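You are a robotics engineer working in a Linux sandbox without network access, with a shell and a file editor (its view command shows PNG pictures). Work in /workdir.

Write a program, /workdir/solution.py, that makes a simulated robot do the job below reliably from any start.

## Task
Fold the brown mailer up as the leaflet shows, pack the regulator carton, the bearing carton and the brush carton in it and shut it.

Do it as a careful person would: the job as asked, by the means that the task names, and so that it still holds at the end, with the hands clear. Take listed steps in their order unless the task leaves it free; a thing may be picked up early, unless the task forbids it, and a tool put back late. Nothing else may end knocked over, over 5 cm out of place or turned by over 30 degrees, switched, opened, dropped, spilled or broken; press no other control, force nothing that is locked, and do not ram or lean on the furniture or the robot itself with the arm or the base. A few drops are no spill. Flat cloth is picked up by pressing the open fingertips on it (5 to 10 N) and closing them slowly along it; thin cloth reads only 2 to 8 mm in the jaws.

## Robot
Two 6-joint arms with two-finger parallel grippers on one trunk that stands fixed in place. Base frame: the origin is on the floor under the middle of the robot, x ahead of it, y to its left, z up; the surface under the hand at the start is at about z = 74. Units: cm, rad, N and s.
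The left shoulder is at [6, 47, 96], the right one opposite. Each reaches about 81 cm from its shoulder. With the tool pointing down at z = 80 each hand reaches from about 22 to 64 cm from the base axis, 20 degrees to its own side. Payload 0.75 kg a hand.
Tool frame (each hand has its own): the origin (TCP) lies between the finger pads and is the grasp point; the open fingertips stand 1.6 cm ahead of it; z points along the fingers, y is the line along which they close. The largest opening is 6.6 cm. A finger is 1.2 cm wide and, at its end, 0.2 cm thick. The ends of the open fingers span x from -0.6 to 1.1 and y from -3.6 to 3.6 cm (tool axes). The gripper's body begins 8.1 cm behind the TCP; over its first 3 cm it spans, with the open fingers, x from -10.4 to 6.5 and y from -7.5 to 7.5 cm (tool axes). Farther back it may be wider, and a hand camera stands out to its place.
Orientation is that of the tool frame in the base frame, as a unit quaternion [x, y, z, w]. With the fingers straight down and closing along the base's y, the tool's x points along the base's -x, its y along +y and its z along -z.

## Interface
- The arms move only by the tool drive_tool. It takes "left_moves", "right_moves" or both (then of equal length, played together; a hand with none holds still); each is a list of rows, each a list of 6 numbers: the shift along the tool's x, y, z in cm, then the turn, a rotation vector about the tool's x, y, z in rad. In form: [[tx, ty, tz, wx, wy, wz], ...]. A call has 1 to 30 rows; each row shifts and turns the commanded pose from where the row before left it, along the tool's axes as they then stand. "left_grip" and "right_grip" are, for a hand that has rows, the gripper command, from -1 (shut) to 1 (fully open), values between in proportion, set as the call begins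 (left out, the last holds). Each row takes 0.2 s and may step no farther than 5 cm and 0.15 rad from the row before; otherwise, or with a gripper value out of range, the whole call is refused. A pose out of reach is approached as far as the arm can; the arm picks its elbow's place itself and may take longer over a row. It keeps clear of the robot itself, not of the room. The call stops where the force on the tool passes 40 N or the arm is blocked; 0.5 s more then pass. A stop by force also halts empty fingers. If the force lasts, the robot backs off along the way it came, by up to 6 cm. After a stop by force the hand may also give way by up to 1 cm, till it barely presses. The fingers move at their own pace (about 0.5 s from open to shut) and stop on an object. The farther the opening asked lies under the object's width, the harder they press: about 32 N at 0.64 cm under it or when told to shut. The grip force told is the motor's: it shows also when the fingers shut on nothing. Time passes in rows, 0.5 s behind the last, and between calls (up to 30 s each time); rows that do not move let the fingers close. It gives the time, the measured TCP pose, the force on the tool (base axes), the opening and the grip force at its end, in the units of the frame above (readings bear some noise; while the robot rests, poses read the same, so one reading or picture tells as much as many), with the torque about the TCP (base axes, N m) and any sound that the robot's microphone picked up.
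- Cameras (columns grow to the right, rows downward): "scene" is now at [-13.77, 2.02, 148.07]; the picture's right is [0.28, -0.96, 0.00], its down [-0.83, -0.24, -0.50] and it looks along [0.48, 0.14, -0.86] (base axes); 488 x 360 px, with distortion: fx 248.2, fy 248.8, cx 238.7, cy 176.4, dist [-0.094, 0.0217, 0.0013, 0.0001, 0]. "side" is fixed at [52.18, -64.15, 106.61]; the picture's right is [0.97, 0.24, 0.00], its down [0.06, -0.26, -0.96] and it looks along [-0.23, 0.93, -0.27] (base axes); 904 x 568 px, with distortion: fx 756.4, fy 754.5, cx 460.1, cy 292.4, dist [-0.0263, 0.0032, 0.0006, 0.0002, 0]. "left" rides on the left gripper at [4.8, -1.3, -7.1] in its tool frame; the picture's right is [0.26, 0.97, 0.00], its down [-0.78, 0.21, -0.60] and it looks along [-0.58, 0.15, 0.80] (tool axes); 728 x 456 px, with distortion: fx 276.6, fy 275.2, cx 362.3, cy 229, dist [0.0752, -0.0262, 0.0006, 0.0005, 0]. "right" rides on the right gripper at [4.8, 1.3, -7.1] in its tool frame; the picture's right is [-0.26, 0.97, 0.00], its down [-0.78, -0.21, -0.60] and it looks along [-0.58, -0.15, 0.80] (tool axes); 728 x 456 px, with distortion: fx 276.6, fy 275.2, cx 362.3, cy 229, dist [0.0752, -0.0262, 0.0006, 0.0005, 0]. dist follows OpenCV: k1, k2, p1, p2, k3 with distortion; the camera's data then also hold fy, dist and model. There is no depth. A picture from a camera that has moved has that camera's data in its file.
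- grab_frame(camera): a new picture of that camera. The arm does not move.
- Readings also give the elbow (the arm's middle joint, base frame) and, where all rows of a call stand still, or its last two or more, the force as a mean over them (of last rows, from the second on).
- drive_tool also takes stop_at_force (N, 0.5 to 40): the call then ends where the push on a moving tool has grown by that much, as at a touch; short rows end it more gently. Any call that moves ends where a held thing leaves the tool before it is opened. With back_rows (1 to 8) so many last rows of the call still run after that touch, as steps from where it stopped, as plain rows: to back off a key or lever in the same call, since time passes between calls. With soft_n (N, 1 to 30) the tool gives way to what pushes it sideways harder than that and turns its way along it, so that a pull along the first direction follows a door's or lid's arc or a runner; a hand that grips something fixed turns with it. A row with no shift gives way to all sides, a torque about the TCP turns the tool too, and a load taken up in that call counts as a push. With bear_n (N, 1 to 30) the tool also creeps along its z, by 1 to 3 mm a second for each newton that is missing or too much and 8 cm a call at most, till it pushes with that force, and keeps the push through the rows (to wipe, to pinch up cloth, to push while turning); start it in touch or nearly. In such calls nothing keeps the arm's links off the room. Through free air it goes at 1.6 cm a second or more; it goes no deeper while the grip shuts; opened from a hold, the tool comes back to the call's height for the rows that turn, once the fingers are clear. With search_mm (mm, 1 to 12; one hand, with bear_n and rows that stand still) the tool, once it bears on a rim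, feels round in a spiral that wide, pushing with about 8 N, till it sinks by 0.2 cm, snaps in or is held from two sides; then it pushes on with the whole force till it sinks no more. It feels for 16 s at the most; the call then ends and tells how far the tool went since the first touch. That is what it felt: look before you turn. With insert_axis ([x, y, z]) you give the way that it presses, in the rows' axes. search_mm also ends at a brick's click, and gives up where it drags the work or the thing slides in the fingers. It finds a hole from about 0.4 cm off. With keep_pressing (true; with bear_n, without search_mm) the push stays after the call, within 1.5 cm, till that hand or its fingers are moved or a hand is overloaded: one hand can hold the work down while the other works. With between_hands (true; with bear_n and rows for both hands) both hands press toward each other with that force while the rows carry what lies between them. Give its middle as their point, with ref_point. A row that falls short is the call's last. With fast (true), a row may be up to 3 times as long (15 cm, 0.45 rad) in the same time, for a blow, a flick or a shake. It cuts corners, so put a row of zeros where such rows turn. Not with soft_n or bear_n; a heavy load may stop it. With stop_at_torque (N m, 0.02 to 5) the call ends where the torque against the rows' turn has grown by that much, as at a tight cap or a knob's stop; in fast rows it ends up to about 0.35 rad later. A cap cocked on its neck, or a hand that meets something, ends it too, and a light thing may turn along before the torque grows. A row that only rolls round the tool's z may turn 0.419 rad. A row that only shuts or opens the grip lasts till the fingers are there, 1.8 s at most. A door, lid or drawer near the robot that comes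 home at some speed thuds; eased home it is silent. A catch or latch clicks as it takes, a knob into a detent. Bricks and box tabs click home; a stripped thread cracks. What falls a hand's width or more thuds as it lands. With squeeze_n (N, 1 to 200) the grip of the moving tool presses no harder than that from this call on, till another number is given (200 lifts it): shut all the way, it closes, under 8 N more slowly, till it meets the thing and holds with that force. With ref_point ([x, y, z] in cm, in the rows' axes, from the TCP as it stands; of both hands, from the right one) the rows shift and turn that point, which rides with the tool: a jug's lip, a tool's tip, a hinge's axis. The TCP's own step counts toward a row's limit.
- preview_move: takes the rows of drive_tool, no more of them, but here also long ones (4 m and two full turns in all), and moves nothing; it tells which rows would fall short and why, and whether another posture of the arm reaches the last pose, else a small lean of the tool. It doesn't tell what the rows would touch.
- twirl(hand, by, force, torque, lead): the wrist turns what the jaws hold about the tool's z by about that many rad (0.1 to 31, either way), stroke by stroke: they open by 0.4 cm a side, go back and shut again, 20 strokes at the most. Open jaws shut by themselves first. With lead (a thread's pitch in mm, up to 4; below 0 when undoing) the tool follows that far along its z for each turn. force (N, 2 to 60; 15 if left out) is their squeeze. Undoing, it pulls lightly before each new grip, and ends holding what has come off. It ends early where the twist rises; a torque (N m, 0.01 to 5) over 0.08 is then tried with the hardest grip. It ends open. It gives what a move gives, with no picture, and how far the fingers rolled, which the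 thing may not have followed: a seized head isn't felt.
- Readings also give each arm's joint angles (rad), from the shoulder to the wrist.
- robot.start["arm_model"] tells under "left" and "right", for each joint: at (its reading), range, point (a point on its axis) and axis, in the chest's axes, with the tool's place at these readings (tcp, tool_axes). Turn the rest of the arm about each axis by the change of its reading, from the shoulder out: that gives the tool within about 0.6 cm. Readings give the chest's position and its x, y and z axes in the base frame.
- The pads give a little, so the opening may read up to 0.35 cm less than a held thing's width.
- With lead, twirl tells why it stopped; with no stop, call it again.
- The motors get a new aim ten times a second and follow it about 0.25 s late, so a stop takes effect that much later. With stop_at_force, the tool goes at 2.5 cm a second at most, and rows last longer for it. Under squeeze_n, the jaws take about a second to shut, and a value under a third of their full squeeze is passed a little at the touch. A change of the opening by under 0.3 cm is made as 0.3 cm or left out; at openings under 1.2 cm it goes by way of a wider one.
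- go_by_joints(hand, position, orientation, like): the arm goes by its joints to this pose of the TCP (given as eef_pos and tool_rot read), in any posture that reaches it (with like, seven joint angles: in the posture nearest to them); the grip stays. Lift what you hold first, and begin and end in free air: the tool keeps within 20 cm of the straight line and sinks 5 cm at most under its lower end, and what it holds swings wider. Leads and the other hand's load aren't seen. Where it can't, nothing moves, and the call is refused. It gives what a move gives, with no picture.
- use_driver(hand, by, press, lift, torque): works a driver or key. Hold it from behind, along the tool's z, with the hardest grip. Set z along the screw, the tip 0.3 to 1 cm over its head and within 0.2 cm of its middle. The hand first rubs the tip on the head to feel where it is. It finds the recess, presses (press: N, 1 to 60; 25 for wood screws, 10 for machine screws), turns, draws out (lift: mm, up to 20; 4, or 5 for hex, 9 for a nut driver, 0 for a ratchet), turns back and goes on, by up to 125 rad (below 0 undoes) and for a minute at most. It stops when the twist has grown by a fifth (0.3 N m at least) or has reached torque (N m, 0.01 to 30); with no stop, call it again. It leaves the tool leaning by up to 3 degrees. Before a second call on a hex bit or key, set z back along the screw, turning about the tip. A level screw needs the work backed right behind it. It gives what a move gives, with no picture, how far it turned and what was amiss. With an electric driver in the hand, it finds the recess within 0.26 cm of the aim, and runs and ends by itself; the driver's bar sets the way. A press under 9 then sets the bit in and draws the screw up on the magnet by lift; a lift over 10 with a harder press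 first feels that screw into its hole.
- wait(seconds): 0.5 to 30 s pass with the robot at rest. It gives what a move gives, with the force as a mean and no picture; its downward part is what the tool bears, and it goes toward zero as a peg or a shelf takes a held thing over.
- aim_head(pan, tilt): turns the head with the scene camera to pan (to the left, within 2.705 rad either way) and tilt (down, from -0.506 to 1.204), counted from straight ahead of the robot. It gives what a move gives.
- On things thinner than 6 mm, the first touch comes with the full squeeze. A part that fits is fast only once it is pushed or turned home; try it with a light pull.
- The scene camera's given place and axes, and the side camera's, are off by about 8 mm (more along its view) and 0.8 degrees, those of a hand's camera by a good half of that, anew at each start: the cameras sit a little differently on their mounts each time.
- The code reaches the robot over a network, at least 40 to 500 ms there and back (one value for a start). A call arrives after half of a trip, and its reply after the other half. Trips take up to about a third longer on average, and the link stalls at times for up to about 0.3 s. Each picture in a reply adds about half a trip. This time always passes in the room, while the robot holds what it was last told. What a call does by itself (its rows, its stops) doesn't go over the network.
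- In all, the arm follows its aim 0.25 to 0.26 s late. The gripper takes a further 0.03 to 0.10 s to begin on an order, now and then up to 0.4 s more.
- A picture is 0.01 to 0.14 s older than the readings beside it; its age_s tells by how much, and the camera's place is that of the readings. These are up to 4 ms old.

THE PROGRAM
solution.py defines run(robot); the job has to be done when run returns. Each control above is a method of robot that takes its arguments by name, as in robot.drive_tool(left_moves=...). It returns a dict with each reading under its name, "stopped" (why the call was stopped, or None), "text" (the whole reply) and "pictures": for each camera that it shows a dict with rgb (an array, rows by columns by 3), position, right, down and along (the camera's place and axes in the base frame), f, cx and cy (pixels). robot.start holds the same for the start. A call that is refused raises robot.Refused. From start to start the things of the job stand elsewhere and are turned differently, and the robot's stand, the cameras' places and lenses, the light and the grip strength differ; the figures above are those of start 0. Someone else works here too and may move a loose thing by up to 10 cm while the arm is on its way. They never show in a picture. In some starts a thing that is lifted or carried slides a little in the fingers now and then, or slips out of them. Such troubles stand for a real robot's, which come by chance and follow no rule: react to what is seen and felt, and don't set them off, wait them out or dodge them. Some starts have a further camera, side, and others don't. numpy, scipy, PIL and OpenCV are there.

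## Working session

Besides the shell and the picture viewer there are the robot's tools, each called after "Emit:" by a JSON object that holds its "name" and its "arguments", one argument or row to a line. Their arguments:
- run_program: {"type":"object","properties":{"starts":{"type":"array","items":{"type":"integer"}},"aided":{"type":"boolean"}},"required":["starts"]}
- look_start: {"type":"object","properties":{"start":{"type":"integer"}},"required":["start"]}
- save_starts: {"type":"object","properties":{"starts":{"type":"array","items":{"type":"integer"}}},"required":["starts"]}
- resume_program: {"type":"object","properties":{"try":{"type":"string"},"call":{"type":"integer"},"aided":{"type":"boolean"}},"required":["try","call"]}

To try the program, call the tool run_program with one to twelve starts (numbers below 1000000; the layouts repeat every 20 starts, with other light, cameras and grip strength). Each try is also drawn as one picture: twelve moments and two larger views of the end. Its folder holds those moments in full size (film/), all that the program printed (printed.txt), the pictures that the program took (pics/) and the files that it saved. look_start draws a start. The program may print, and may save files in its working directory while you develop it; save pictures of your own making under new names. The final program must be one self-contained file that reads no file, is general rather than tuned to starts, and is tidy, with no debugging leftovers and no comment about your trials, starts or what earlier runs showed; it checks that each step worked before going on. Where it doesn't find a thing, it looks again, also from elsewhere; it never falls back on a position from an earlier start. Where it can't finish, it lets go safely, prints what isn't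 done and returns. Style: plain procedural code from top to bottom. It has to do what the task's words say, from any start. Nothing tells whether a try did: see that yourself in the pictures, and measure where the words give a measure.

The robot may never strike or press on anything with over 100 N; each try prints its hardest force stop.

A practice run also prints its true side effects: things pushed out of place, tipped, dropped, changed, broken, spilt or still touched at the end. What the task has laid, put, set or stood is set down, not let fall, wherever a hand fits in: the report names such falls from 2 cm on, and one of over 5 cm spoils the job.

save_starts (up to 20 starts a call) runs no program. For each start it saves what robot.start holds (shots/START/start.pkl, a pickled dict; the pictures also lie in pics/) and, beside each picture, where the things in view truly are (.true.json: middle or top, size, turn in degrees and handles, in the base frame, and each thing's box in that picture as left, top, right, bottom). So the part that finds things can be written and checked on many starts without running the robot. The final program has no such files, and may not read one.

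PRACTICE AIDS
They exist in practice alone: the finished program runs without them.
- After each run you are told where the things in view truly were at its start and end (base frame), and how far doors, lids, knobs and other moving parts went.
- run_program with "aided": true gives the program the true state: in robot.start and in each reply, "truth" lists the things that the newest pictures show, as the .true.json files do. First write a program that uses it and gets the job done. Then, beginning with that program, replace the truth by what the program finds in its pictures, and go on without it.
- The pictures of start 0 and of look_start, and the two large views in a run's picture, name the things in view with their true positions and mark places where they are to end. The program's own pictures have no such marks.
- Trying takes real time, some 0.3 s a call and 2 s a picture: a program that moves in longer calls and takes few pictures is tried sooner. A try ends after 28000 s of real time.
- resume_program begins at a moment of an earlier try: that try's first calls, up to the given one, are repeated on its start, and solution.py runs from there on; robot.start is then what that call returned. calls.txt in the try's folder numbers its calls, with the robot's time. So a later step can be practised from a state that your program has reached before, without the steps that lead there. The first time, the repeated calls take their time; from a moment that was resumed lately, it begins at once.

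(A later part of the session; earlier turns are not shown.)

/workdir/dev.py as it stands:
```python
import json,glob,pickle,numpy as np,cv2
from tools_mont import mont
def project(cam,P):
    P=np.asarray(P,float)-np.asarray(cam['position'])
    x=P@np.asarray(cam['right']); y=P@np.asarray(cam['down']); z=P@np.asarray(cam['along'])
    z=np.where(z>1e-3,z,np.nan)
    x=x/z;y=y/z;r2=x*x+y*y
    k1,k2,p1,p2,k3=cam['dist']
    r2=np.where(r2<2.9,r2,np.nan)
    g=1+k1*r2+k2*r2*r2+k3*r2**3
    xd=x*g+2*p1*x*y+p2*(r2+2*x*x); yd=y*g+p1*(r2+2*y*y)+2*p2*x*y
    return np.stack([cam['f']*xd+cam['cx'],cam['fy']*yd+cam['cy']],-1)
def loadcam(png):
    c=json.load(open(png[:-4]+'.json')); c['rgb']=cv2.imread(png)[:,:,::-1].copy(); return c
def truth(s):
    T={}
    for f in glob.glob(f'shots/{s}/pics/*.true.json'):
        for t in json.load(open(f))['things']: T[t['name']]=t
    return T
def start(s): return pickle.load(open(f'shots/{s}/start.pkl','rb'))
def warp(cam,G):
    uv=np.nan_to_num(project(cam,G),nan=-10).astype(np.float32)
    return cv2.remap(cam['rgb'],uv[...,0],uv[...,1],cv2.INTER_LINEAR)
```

```bash
cd /workdir && ls && wc -l *.py
```

```text
__pycache__
dev.py
dry.py
geo.py
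kin.py
mot.py
mot0.py
pics
runs
shots
show.py
solution.py
start0
steps.py
tmp
tools_mont.py
vis0.py
   23 dev.py
   90 dry.py
   25 geo.py
   48 kin.py
  116 mot.py
   39 mot0.py
   11 show.py
   13 solution.py
   66 steps.py
   11 tools_mont.py
   56 vis0.py
  498 total
```

```bash
cd /workdir && cat mot.py steps.py solution.py
```

```text
import numpy as np, pickle, re
from kin import *
S = {}
STIFF = np.array([80., 280., 300., 40., 130., 20.])
SLACK = np.array([0.002, 0.010, 0.009, 0.005, 0.006, 0.004])
TABLE = 74.0
UP = np.array([0, 0, 1.])
OTHER = {'left': 'right', 'right': 'left'}
def V(*a): return np.array(a, float)
def unit(v):
    v = np.asarray(v, float); return v / np.linalg.norm(v)
def cs(a): return np.cos(np.radians(a)), np.sin(np.radians(a))
def turn(axis, a): return Rot.from_rotvec(np.radians(a) * unit(axis)).as_matrix()
def note(*a):
    if 'fake' in S: return
    print(*[np.round(x, 2) if isinstance(x, (np.ndarray, float)) else x for x in a], file=S['file'], flush=True)
def keep(r):
    S['calls'] += 1
    if 'left_eef_pos' in r: S['r'] = {k: v for k, v in r.items() if k != 'pictures'}
    if 'truth' in r: S['T'].update({t['name'].replace('brown mailer', '').strip(): t for t in r['truth']})
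    return r
def mark(name):
    S['stage'] = 'after ' + name
    if 'fake' in S: return
    note('MARK', name, S['calls'], 't', S['r']['time'])
    pickle.dump({k: v for k, v in S.items() if k != 'file'}, open(f'mark_{name}.pkl', 'wb'))
def restore(path):
    S.update(pickle.load(open(path, 'rb'))); S['file'] = open('log.txt', 'w')
def snap(tag):
    if 'fake' in S and tag in S['fake'].want: S['fake'].snap(tag)
def begin(robot):
    S.update(calls=-1, file=open('log.txt', 'w') if 'fake' not in S else None, T={}, ang={}, touching={}, moving=(), verbose=0); keep(robot.start)
    S['cmd'] = {h: pose(robot.start, h) for h in SIDE}
    S['off'] = {h: np.zeros(6) for h in SIDE}
    S['lead'] = {h: np.zeros(6) for h in SIDE}
    S['aim'] = {h: q_now(h) for h in SIDE}
    S['push'] = {h: np.zeros(3) for h in SIDE}
def q_now(h):
    q = joints(S['r'], h); p = fk(h, q)[0]
    return q + np.linalg.pinv(jac(h, q, p)[:3], 0.05) @ (S['r'][h + '_eef_pos'] - p) + S['off'][h]
def tip_of(h, q):
    p, R = fk(h, q); return p + 1.6 * R[:, 2], R
def tip(h): return tip_of(h, q_now(h))
def aim(h): return (*tip_of(h, S['aim'][h]), S['push'][h])
def between(a, b, t):
    w = Rot.from_matrix(a[1].T @ b[1]).as_rotvec()
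    fa, fb = [x[2] if len(x) > 2 else np.zeros(3) for x in (a, b)]
    return a[0] + (b[0] - a[0]) * t, a[1] @ Rot.from_rotvec(w * t).as_matrix(), fa + (fb - fa) * t
def steps(a, b, step, turn=0.125):
    return int(max(1, np.ceil(np.linalg.norm(b[0]-a[0]) / step), np.ceil(Rot.from_matrix(a[1].T @ b[1]).magnitude() / turn)))
def solve(h, t, near=None):
    q = ik(h, t[0] - 1.6 * t[1][:, 2], t[1], near)
    if q is None or (q - S['off'][h] < Q_LOW).any() or (q - S['off'][h] > Q_HIGH).any(): raise ValueError(f'{h} cannot reach {t[0].round(1)} {t[1][:,2].round(2)} {q}')
    return q
def move(robot, paths, grips={}, step=3.0, free=False, **opt):
    dense = {h: [aim(h)] for h in paths}
    for k in range(max(len(v) for v in paths.values())):
        ends = {h: (dense[h][-1], v[min(k, len(v)-1)]) for h, v in paths.items()}
        n = max(steps(a, b, step) for a, b in ends.values())
        for h, (a, b) in ends.items():
            dense[h] += [between(a, b, (i+1)/n) for i in range(n)]
    plan = {}
    for h, v in dense.items():
        q, lead = S['aim'][h], S['lead'][h]; plan[h] = [(q, lead, S['cmd'][h], None)]
        for t in v[1:]:
            q2 = solve(h, t, q); lead = np.clip(lead + 4 * (q2 - q), -SLACK, SLACK); q = q2
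            plan[h].append((q, lead, fk(h, q + lead - S['off'][h] + jac(h, q, t[0])[:3].T @ t[2] / 100 / STIFF), t[2]))
    for i0 in range(0, len(v) - 1, 30):
        args = dict(opt); S['rows'] = {}
        for h, v in plan.items():
            seg = [s[2] for s in v[i0:i0+31]]; S['rows'][h] = [s[0] for s in v[i0+1:i0+31]]
            args[h+'_moves'] = [[round(float(x), 5) for x in (*(a[1].T @ (b[0]-a[0])), *Rot.from_matrix(a[1].T @ b[1]).as_rotvec())] for a, b in zip(seg, seg[1:])]
            S['aim'][h], S['lead'][h], S['cmd'][h], S['push'][h] = v[i0 + len(seg) - 1]
            if h in grips: args[h+'_grip'] = grips[h]
        r = keep(robot.drive_tool(**args))
        extra = [l for l in r['text'].split('\n') if not re.match(r'stops so far|left_|right_|chest|head|time|(left|right) joints', l)]
        for h in (paths if S['verbose'] or extra else []): note(S['calls'], h[0], 'aim', local(aim(h)[0]), 'err', (tip(h)[0] - aim(h)[0]) @ rz(S['box'][2]), 'F', (r[h+'_contact_force'] @ rz(S['box'][2])).round(0), 'w', r[h+'_grip_width'], *[e[:110] for e in extra])
        if r['stopped'] or 'short by' in r['text']:
            for h in SIDE:
                if h in paths or S['push'][h].any(): S['aim'][h], S['cmd'][h], S['lead'][h], S['push'][h] = q_now(h), pose(r, h), np.zeros(6), np.zeros(3)
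            for h in paths:
                row = re.search(r'in row (\d+)', r['text'])
                if row and "row's line" in r['text']:
                    a, b = [s[2] for s in plan[h][i0 + int(row[1]) - 1:][:2]]
                    d = b[0] - a[0]
                    S['cmd'][h] = (a[0] + d * (d @ (pose(r, h)[0] - a[0])) / (d @ d + 1e-9), b[1])
            return False
    if free:
        for h in paths:
            S['cmd'][h] = between(S['cmd'][h], fk(h, q_now(h) - S['off'][h] + S['lead'][h]), 0.7)[:2]
    return True
def look(robot, c):
    return keep(robot.grab_frame(camera=c))['pictures'][c]
def local(p): return (p - V(*S['box'][:2], TABLE)) @ rz(S['box'][2])
def at(p, R, f=(0, 0, 0)):
    B = rz(S['box'][2]); return V(*S['box'][:2], TABLE) + B @ p, B @ R, B @ f
def sign(h): return -SIDE[h]
def tool(h, yaw, tilt, roll=0):
    s = sign(h); (c, n), (ct, st) = cs(yaw), cs(tilt)
    z, x = -V(s * c * st, n * st, ct), V(s * n, -c, 0)
    return np.column_stack([x, np.cross(z, x), z]) @ rz(np.radians(-s * roll))
def swing(h, t):
    a, b = S['aim'][h], solve(h, t)
    return [tip_of(h, a + (b - a) * k) for k in np.linspace(0, 1, 2 + int(np.abs(b - a).max() / 0.11))[1:]]
def lifted(t, d, back=0): return t[0] + UP * d - t[1][:, 2] * back, t[1]
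def feel(robot, h, force, shift=(0, 0, 0)):
    p, R = tip(h); S['aim'][h] = q_now(h); S['lead'][h] = np.zeros(6)
    return move(robot, {h: [(p + shift, R, np.asarray(force, float))]})
def rep(tag, *names):
    T = S['T']; m = T['']
    short = lambda n: ''.join(w[0] for w in n.split())
    note('   ', S['calls'], tag, m['centre'], m['yaw'], m['tilt'], ' '.join(f"{short(n)}={t['now']}" for n, t in T.items() if 'now' in t and abs(t['now']) > 0.25 and (not names or any(k in n for k in names))))
def true_box():
    if 'fake' in S: return
    T = S['T']; ax = T['right outer wall']['axis']; a, b = V(*T['right outer wall']['pivot']), V(*T['left outer wall']['pivot'])
    yaw = np.arctan2(*(a - b)[1::-1]); S['box'] = V(*T['']['centre'][:2], np.radians(T['']['yaw']) if abs(np.degrees(yaw) - T['']['yaw']) > 0.7 else yaw)
from mot import *
from geo import *
def hold(robot, h, u, v, R, force=24):
    S['touching'][h] = ('base',)
    move(robot, {h: [at(V(u, v, 3), R), at(V(u, v, 1.2), R)]}, {h: -1}, free=True)
    move(robot, {h: [at(V(u, v, 0.5), R, (0, 0, -8))]}, step=0.4)
    feel(robot, h, -UP * force)
def let_go(robot, h, up=3):
    move(robot, {h: [tip(h), lifted(tip(h), up)]}, free=True)
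def lower_finger(h, p, R):
    return p + R[:, 1] * np.sign(R[2, 1]) * 1.65
def catch_edge(robot, h, edge, R, inward, force, flicks=1):
    B = rz(S['box'][2]); d = B @ inward
    spot = lambda z: at(lower_finger(h, V(*edge, z) - 0.6 * inward, R), R)
    move(robot, {h: [spot(3), spot(1.0)]}, {h: 0}, free=True)
    move(robot, {h: [(*spot(0.1)[:2], -3 * UP)]}, step=0.45)
    feel(robot, h, -6 * UP)
    rest = tip(h)
    for k in range(flicks + 1):
        feel(robot, h, 3 * d, 0.4 * d)
        feel(robot, h, force * d)
        if k == flicks: return
        p, R, f = aim(h)
        move(robot, {h: [(p + 0.9 * UP, R, f + 2 * UP)]}, step=0.45); rep('flick')
        move(robot, {h: [lifted(rest, 0.9), (*rest, -2 * UP)]}, step=0.5); rep('set')
def around(h, hinge, axis, angles, follow, force, deeper):
    p, R, f = aim(h); B = rz(S['box'][2]); c = at(hinge, B)[0]; out = []
    for a in angles:
        M = turn(B @ axis, a); k = min(1, a / 15)
        out.append((c + M @ (p + k * deeper * unit(f) - c), turn(B @ axis, a * follow) @ R, M @ (f + k * (force * unit(f) - f))))
    return out
def lift_back(robot):
    for h, t in (('left', at(V(-16, 17, 10), tool('left', 0, 30))), ('right', at(V(5, 1, 10), tool('right', -70, 30)))): move(robot, {h: swing(h, t)}, step=4.5, free=True)
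    hold(robot, 'right', 4, 1.5, tool('right', -70, 30))
    look(robot, 'scene'); snap('b0'); S['moving'] = ('back', 'lid', 'wingL')
    catch_edge(robot, 'left', (-13.72, 19.1), tool('left', 0, 30), V(1, 0, 0), 7)
    move(robot, {'left': around('left', V(0, 5.65, 0.15), V(1, 0, 0), (3, 8, 15, 25), 0.2, 2, 0.5)}, step=1.0); rep('25')
    move(robot, {'left': around('left', V(0, 5.65, 0.15), V(1, 0, 0), (10, 20, 30, 42), 0.25, 2, 0)}, step=1.5); rep('77')
    S['ang'].update(back=67); snap('b1'); look(robot, 'side')
    p, R, _ = aim('left')
    move(robot, {'left': [(p + rz(S['box'][2]) @ V(-5, 0, 0), R)]}, free=True); rep('free')
    S['ang'].update(back=27); S['moving'] = ()
def overfold_back(robot):
    let_go(robot, 'right'); S['touching']['right'] = ()
    R = tool('right', 10, 35)
    move(robot, {'right': [at(V(17.5, 0, 4), R)]}, free=True)
    hold(robot, 'right', 17.5, 0, R)
    def rod(a, u, r=13.5):
        c, s = cs(a); return at(V(u, 5.65 + r * c + 1.0 * s, 0.15 + r * s - 1.0 * c), tool('left', 0, 50))
    move(robot, {'left': [rod(50, -19), rod(20, -17), rod(20, -12)]}, {'left': -1}, free=True); snap('d0')
    S['moving'] = ('back', 'lid', 'wingL', 'tuck')
    move(robot, {'left': [rod(a, -11.5) for a in range(30, 101, 10)]}, step=2); rep('100'); S['ang'].update(back=100); snap('d1')
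    move(robot, {'left': [rod(a, -11.5) for a in range(110, 141, 10)]}, step=2); rep('140'); S['ang'].update(back=140); snap('d2'); look(robot, 'side')
    move(robot, {'left': [rod(a, -11.5) for a in range(130, 69, -10)] + [rod(70, -19)]}, free=True); rep('free')
    S['ang'].update(back=82); S['moving'] = ()
def drag(robot, h, grab, goal):
    B0 = S['box'].copy(); R = tool(h, 0, 0)
    move(robot, {h: [at(V(*grab, 4), R), at(V(*grab, 1.2), R)]}, {h: 1}, free=True)
    move(robot, {h: [at(V(*grab, 0.4), R, (0, 0, -4))]}, step=0.4)
    feel(robot, h, -8 * UP)
    z = local(tip(h)[0])[2]; path = []
    for k in np.linspace(0, 1, 6)[1:]:
        S['box'] = B0 + (goal - B0) * k; path.append(at(V(*grab, z), R, (0, 0, -8)))
    for t in path:
        move(robot, {h: [t]}, step=0.7); rep('drag')
    let_go(robot, h, 4)
import sys; sys.path.insert(0,'/workdir')
from steps import *
def run(robot):
    begin(robot)
    S['off']={'left':np.radians([0.3,-0.3,0.3,-0.4,-0.9,-0.6]),'right':np.radians([-1.5,0.7,-1,2.1,2.6,0.7])}
    S['aim']={h:q_now(h) for h in SIDE}
    S['box']=V(35.5,1.3,np.radians(-92.65)); S['verbose']=1
    lift_back(robot); mark('b')
    overfold_back(robot); mark('d')
    let_go(robot,'right')
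    move(robot,{'right':[at(V(18,-3,12),tool('right',0,30))],'left':[at(V(-19,0,14),tool('left',0,30))]},free=True)
    drag(robot,'left',(-18,0),V(43,3,np.radians(-90))); mark('g')
    look(robot,'scene'); rep('end')
```

```bash
cd /workdir && cat geo.py kin.py dry.py
```

```text
import numpy as np
from scipy.spatial.transform import Rotation as Rot
def sym(P): return [(u, v) for u, v in P] + [(-u, v) for u, v in P[::-1]]
PANELS = {'base': (None, (0, 0), (0, 1), sym([(8.82, -5.65), (8.82, 5.65)])),
 'front': ('base', (0, -5.65), (0, -1), sym([(8.5, -5.65), (8.5, -12.55), (1.05, -12.55), (0.7, -11.8), (0.1, -11.5)])),
 'back': ('base', (0, 5.65), (0, 1), sym([(8.5, 5.65), (8.5, 12.55)])),
 'lid': ('back', (0, 12.55), (0, 1), sym([(7.7, 12.55), (7.7, 23.51)])),
 'tuck': ('lid', (0, 23.51), (0, 1), sym([(7.26, 23.51), (7.26, 27.4), (7.08, 28.3), (6.6, 29.05), (5.9, 29.55), (5.0, 29.72)]))}
for s, n in ((1, 'R'), (-1, 'L')):
    m = lambda P, t=1: [(s * u, t * v) for u, v in P]
    for t, w in ((-1, 'front'), (1, 'back')):
        PANELS[w + 'ear' + n] = (w, (8.5 * s, 0), (s, 0), m([(8.5, 5.83), (13.8, 5.83), (13.8, 10.73), (11.35, 12.13), (8.5, 12.3)], t))
    PANELS['outer' + n] = ('base', (8.82 * s, 0), (s, 0), m([(8.82, -5.78), (15.72, -5.78), (15.72, 5.78), (8.82, 5.78)]))
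    PANELS['top' + n] = ('outer' + n, (15.72 * s, 0), (s, 0), m([(15.72, -5.45), (16.4, -5.45), (16.4, 5.45), (15.72, 5.45)]))
    PANELS['inner' + n] = ('top' + n, (16.4 * s, 0), (s, 0), m([(16.4, -5.4), (23.18, -5.1), (23.18, 5.1), (16.4, 5.4)]))
    PANELS['wing' + n] = ('lid', (7.7 * s, 0), (s, 0), m([(7.7, 12.7), (9.62, 13.23), (11.24, 14.37), (12.63, 15.88), (13.72, 17.49), (13.71, 20.69), (7.7, 22.8)]))
def fold(name, ang):
    if name == 'base': return np.eye(3), np.zeros(3)
    parent, at, out, _ = PANELS[name]
    R0, t0 = fold(parent, ang); at = np.array([*at, 0.15])
    R = Rot.from_rotvec(np.radians(ang.get(name, 0)) * np.array([out[1], -out[0], 0.])).as_matrix()
    return R0 @ R, R0 @ (at - R @ at) + t0
def corners(name, ang):
    R, t = fold(name, ang); P = np.array(PANELS[name][3], float)
    return np.c_[P, np.full(len(P), 0.15)] @ R.T + t
import numpy as np
from scipy.spatial.transform import Rotation as Rot

SIDE = {'left': 1.0, 'right': -1.0}
UPPER, BEND, FORE, HAND = 30.594, 0.1974, 30.0, 19.97
Q_LOW = np.array([-3.05, -1.81, 0.035, -3.05, -1.83, -3.05])
Q_HIGH = np.array([3.05, 1.221, 3.10, 3.05, 2.19, 3.05])

def rx(a):
    c, s = np.cos(a), np.sin(a); return np.array([[1, 0, 0], [0, c, -s], [0, s, c]])
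def ry(a):
    c, s = np.cos(a), np.sin(a); return np.array([[c, 0, s], [0, 1, 0], [-s, 0, c]])
def rz(a):
    c, s = np.cos(a), np.sin(a); return np.array([[c, -s, 0], [s, c, 0], [0, 0, 1]])
def shoulder(h): return np.array([6.0, 47.0 * SIDE[h], 96.0])
def fk(h, q, links=False):
    s = -SIDE[h]
    A = rz(s * q[0])
    e = shoulder(h) + A @ ry(q[1] + BEND) @ [0, 0, UPPER]
    F = A @ ry(q[1] + q[2])
    w = e + F[:, 2] * FORE
    R = F @ rz(s * q[3]) @ ry(q[4]) @ rz(s * q[5])
    if links: return e, w, w + R[:, 2] * HAND, R
    return w + R[:, 2] * HAND, R
def ik(h, p, R, near=None):
    s = -SIDE[h]
    d = np.asarray(p) - R[:, 2] * HAND - shoulder(h)
    az = np.arctan2(d[1], d[0]); r = np.hypot(d[0], d[1]); L = np.hypot(r, d[2])
    if L > UPPER + FORE - 0.02: return None
    up = np.arctan2(r, d[2]) - np.arccos(np.clip((UPPER**2 + L*L - FORE**2) / (2*UPPER*L), -1, 1))
    fo = np.arctan2(r - UPPER*np.sin(up), d[2] - UPPER*np.cos(up))
    M = (rz(az) @ ry(fo)).T @ R
    b = np.arccos(np.clip(M[2, 2], -1, 1)); a = np.arctan2(M[1, 2], M[0, 2]); c = np.arctan2(M[2, 1], -M[2, 0])
    wrap = lambda x: (x + np.pi) % (2*np.pi) - np.pi
    c1 = np.array([s*az, up - BEND, fo - up + BEND, s*a, b, s*c])
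    c2 = np.array([s*az, up - BEND, fo - up + BEND, s*wrap(a+np.pi), -b, s*wrap(c+np.pi)])
    if near is None: return c1
    return min((c1, c2), key=lambda q: np.abs(q - near).sum())
def joints(r, h): return np.array(r[h + '_joint angles'])[[0, 1, 3, 4, 5, 6]]
def pose(r, h): return np.array(r[h + '_eef_pos']), Rot.from_quat(r[h + '_tool_rot']).as_matrix()
def axes(h, q):
    s = -SIDE[h]
    A = rz(s * q[0]); F = A @ ry(q[1] + q[2]); G = F @ rz(s * q[3]); R = G @ ry(q[4])
    e, w, p, _ = fk(h, q, True)
    return np.array([[0, 0, s], A[:, 1], A[:, 1], s * F[:, 2], G[:, 1], s * R[:, 2]]), np.array([shoulder(h), shoulder(h), e, w, w, w])
def jac(h, q, p):
    a, o = axes(h, q)
    return np.vstack([np.cross(a, p - o).T, a.T])
import numpy as np, cv2, sys, importlib
from kin import *
from geo import *
import mot
from mot import S
from dev import start, truth
def hexa(a, b, n=0.7):
    # a,b = (x0,x1,y0,y1,z) two end rectangles; surface samples
    out = []
    for t in np.linspace(0, 1, max(2, int(abs(a[4]-b[4])/n)+2)):
        x0, x1, y0, y1, z = np.array(a)*(1-t)+np.array(b)*t
        X, Y = np.meshgrid(np.linspace(x0, x1, max(2, int(abs(x1-x0)/n)+2)), np.linspace(y0, y1, max(2, int(abs(y1-y0)/n)+2)))
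        k = np.ones(X.shape, bool)
        if 0 < t < 1: k[1:-1, 1:-1] = False
        out.append(np.c_[X[k], Y[k], np.full(k.sum(), z)])
    return np.vstack(out)
FING = np.vstack([hexa((-.6, .6, 0, .2, 1.6), (-2.6, 3.0, 0.1, 2.5, -3.7), .5), hexa((-2.6, 3.0, .1, 2.5, -3.7), (-2.6, 3.0, .1, 2.5, -8), .8)])
BODY = np.vstack([hexa((-3.5, 3.5, -7.5, 7.5, -8), (-3.5, 3.5, -7.5, 7.5, -10.5)), hexa((3.5, 6.5, -2.8, 2.8, -8), (3.5, 6.5, -2.8, 2.8, -10)),
    hexa((-12, -4, -2.7, 2.7, -9.3), (-12, -4, -2.7, 2.7, -14)), hexa((-3, 3, -3, 3, -10.5), (-3, 3, -3, 3, -22), 1.2)])
def cloud(p, R, w):
    F = np.vstack([FING+[0, w/2, 0], (FING+[0, w/2, 0])*[1, -1, 1]])
    return F@R.T+p, BODY@R.T+p
def pdist(P, name, ang):
    R, t = fold(name, ang); Q = (P-t)@R; V = np.array(PANELS[name][3], float); A = V; B = np.roll(V, -1, 0); D = B-A
    d = Q[:, None, :2]-A; k = np.clip((d*D).sum(-1)/((D*D).sum(-1)+1e-9), 0, 1)
    e = np.linalg.norm(d-k[..., None]*D, axis=-1).min(1)
    cr = ((A[:, 1] > Q[:, None, 1]) != (B[:, 1] > Q[:, None, 1])) & (d[..., 0] < D[:, 0]*d[..., 1]/np.where(D[:, 1] == 0, 1e-9, D[:, 1]))
    e[cr.sum(1) % 2 == 1] = 0
    return np.hypot(e, Q[:, 2]-0.15).min()-0.15
class Fake:
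    class Refused(Exception): pass
    def __init__(s, n):
        s.start = start(n); s.q = {h: joints(s.start, h) for h in SIDE}; s.cmd = {h: pose(s.start, h) for h in SIDE}; s.w = {h: 6.6 for h in SIDE}; s.t = 0; s.shots = []; s.truth = list(truth(n).values()); s.start['truth'] = s.truth
    def reply(s):
        r = dict(time=s.t, stopped=None, text='', truth=s.truth, pictures={})
        for h in SIDE:
            q = S['aim'][h]-S['off'][h]; p, R = fk(h, q)
            r.update({h+'_eef_pos': p, h+'_tool_rot': Rot.from_matrix(R).as_quat(), h+'_joint angles': np.insert(q, 2, 0), h+'_grip_width': s.w[h], h+'_contact_force': -S['push'][h]})
        return r
    def drive_tool(s, **a):
        n = max(len(a.get(h+'_moves', [])) for h in SIDE); s.t += 0.2*n+0.7; worst = {}
        for h in SIDE:
            if h+'_grip' in a: s.w[h] = 3.3*(a[h+'_grip']+1)
            for m in a.get(h+'_moves', []):
                if np.linalg.norm(m[:3]) > 5 or np.linalg.norm(m[3:]) > 0.15: print('   !!! ROW TOO LONG', h, m)
        from scipy.spatial import cKDTree
        rows = S['rows']; c = S['box']; B = rz(c[2]); C = np.array([c[0], c[1], 74.])
        for i in range(n):
            cl = {}
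            for h in SIDE:
                q = rows[h][i] if h in rows else S['aim'][h]
                cl[h] = cloud(*fk(h, q), s.w[h])
                if h not in rows: continue
                e, w, _, _ = fk(h, q, True); worst[h[0]+':reach'] = min(worst.get(h[0]+':reach', 99), 60.6-np.linalg.norm(w-shoulder(h)))
                worst[h[0]+':q5'] = min(worst.get(h[0]+':q5', 99), abs(q[4])*5)
                A = np.vstack(cl[h])
                worst[h[0]+':beam'] = min(worst.get(h[0]+':beam', 99), np.hypot(np.maximum(A[:, 0]-17.7, 0), np.maximum(A[:, 2]-83.3, 0)).min())
                worst[h[0]+':table'] = min(worst.get(h[0]+':table', 99), cl[h][1][:, 2].min()-76)
                if i % 2 == 0 or i == n-1:
                  for part, P in zip('fb', cl[h]):
                    P = (P-C)@B
                    for name in PANELS:
                        if name in S['touching'].get(h, ()) and part == 'f' or corners(name, S['ang'])[:, 2].max() < 0.5 or name in S['moving']: continue
                        k = h[0]+part+':'+name; worst[k] = min(worst.get(k, 99), pdist(P, name, S['ang']))
            worst['hands'] = min(worst.get('hands', 99), cKDTree(np.vstack(cl['left'])).query(np.vstack(cl['right']), distance_upper_bound=5)[0].min())
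        bad = {k: round(float(v), 1) for k, v in worst.items() if v < 1.0}
        if bad: print('   call', S['calls']+1, S.get('stage'), bad)
        return s.reply()
    def wait(s, seconds): return s.reply()
    def grab_frame(s, camera):
        r = s.reply(); r['pictures'] = {camera: None}; return r
    def snap(s, tag):
        c = S['box']; B = rz(c[2]); C = np.array([c[0], c[1], 74.]); k = 7; ims = []
        for ax in (np.array([[1, 0, 0], [0, -1, 0]]), np.array([[1, 0, 0], [0, 0, -1]]), np.array([[0, 1, 0], [0, 0, -1]])):
            top = ax[1, 1] != 0; im = np.full((330, 420 if ax[0, 0] else 330, 3), 255, np.uint8)
            px = lambda P: ((P@ax.T)*k+[im.shape[1]/2, 200 if top else 310]).round().astype(np.int32)
            beam = (np.array([[17.7, y, z] for y, z in ((-40, 77), (50, 77), (50, 83.3), (-40, 83.3))])-C)@B
            cv2.polylines(im, [px(beam)], True, (160, 160, 160))
            for h, col in (('left', (255, 120, 0)), ('right', (0, 150, 0))):
                for x, y in px((np.vstack(cloud(*fk(h, S['aim'][h]), s.w[h]))-C)@B): cv2.circle(im, (int(x), int(y)), 0, col)
            for name in PANELS: cv2.polylines(im, [px(corners(name, S['ang']))], True, (0, 0, 200))
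            ims.append(im)
        im = np.hstack(ims); cv2.putText(im, tag, (5, 15), 0, 0.5, (0, 0, 0)); s.shots.append(im)
if __name__ == '__main__':
    r = Fake(int(sys.argv[1])); S['fake'] = r; r.want = sys.argv[2:]
    import solution
    try: solution.run(r)
    finally:
        print('time', round(r.t), 'calls', S['calls'])
        if r.shots: cv2.imwrite('tmp/d.png', np.vstack(r.shots))
```

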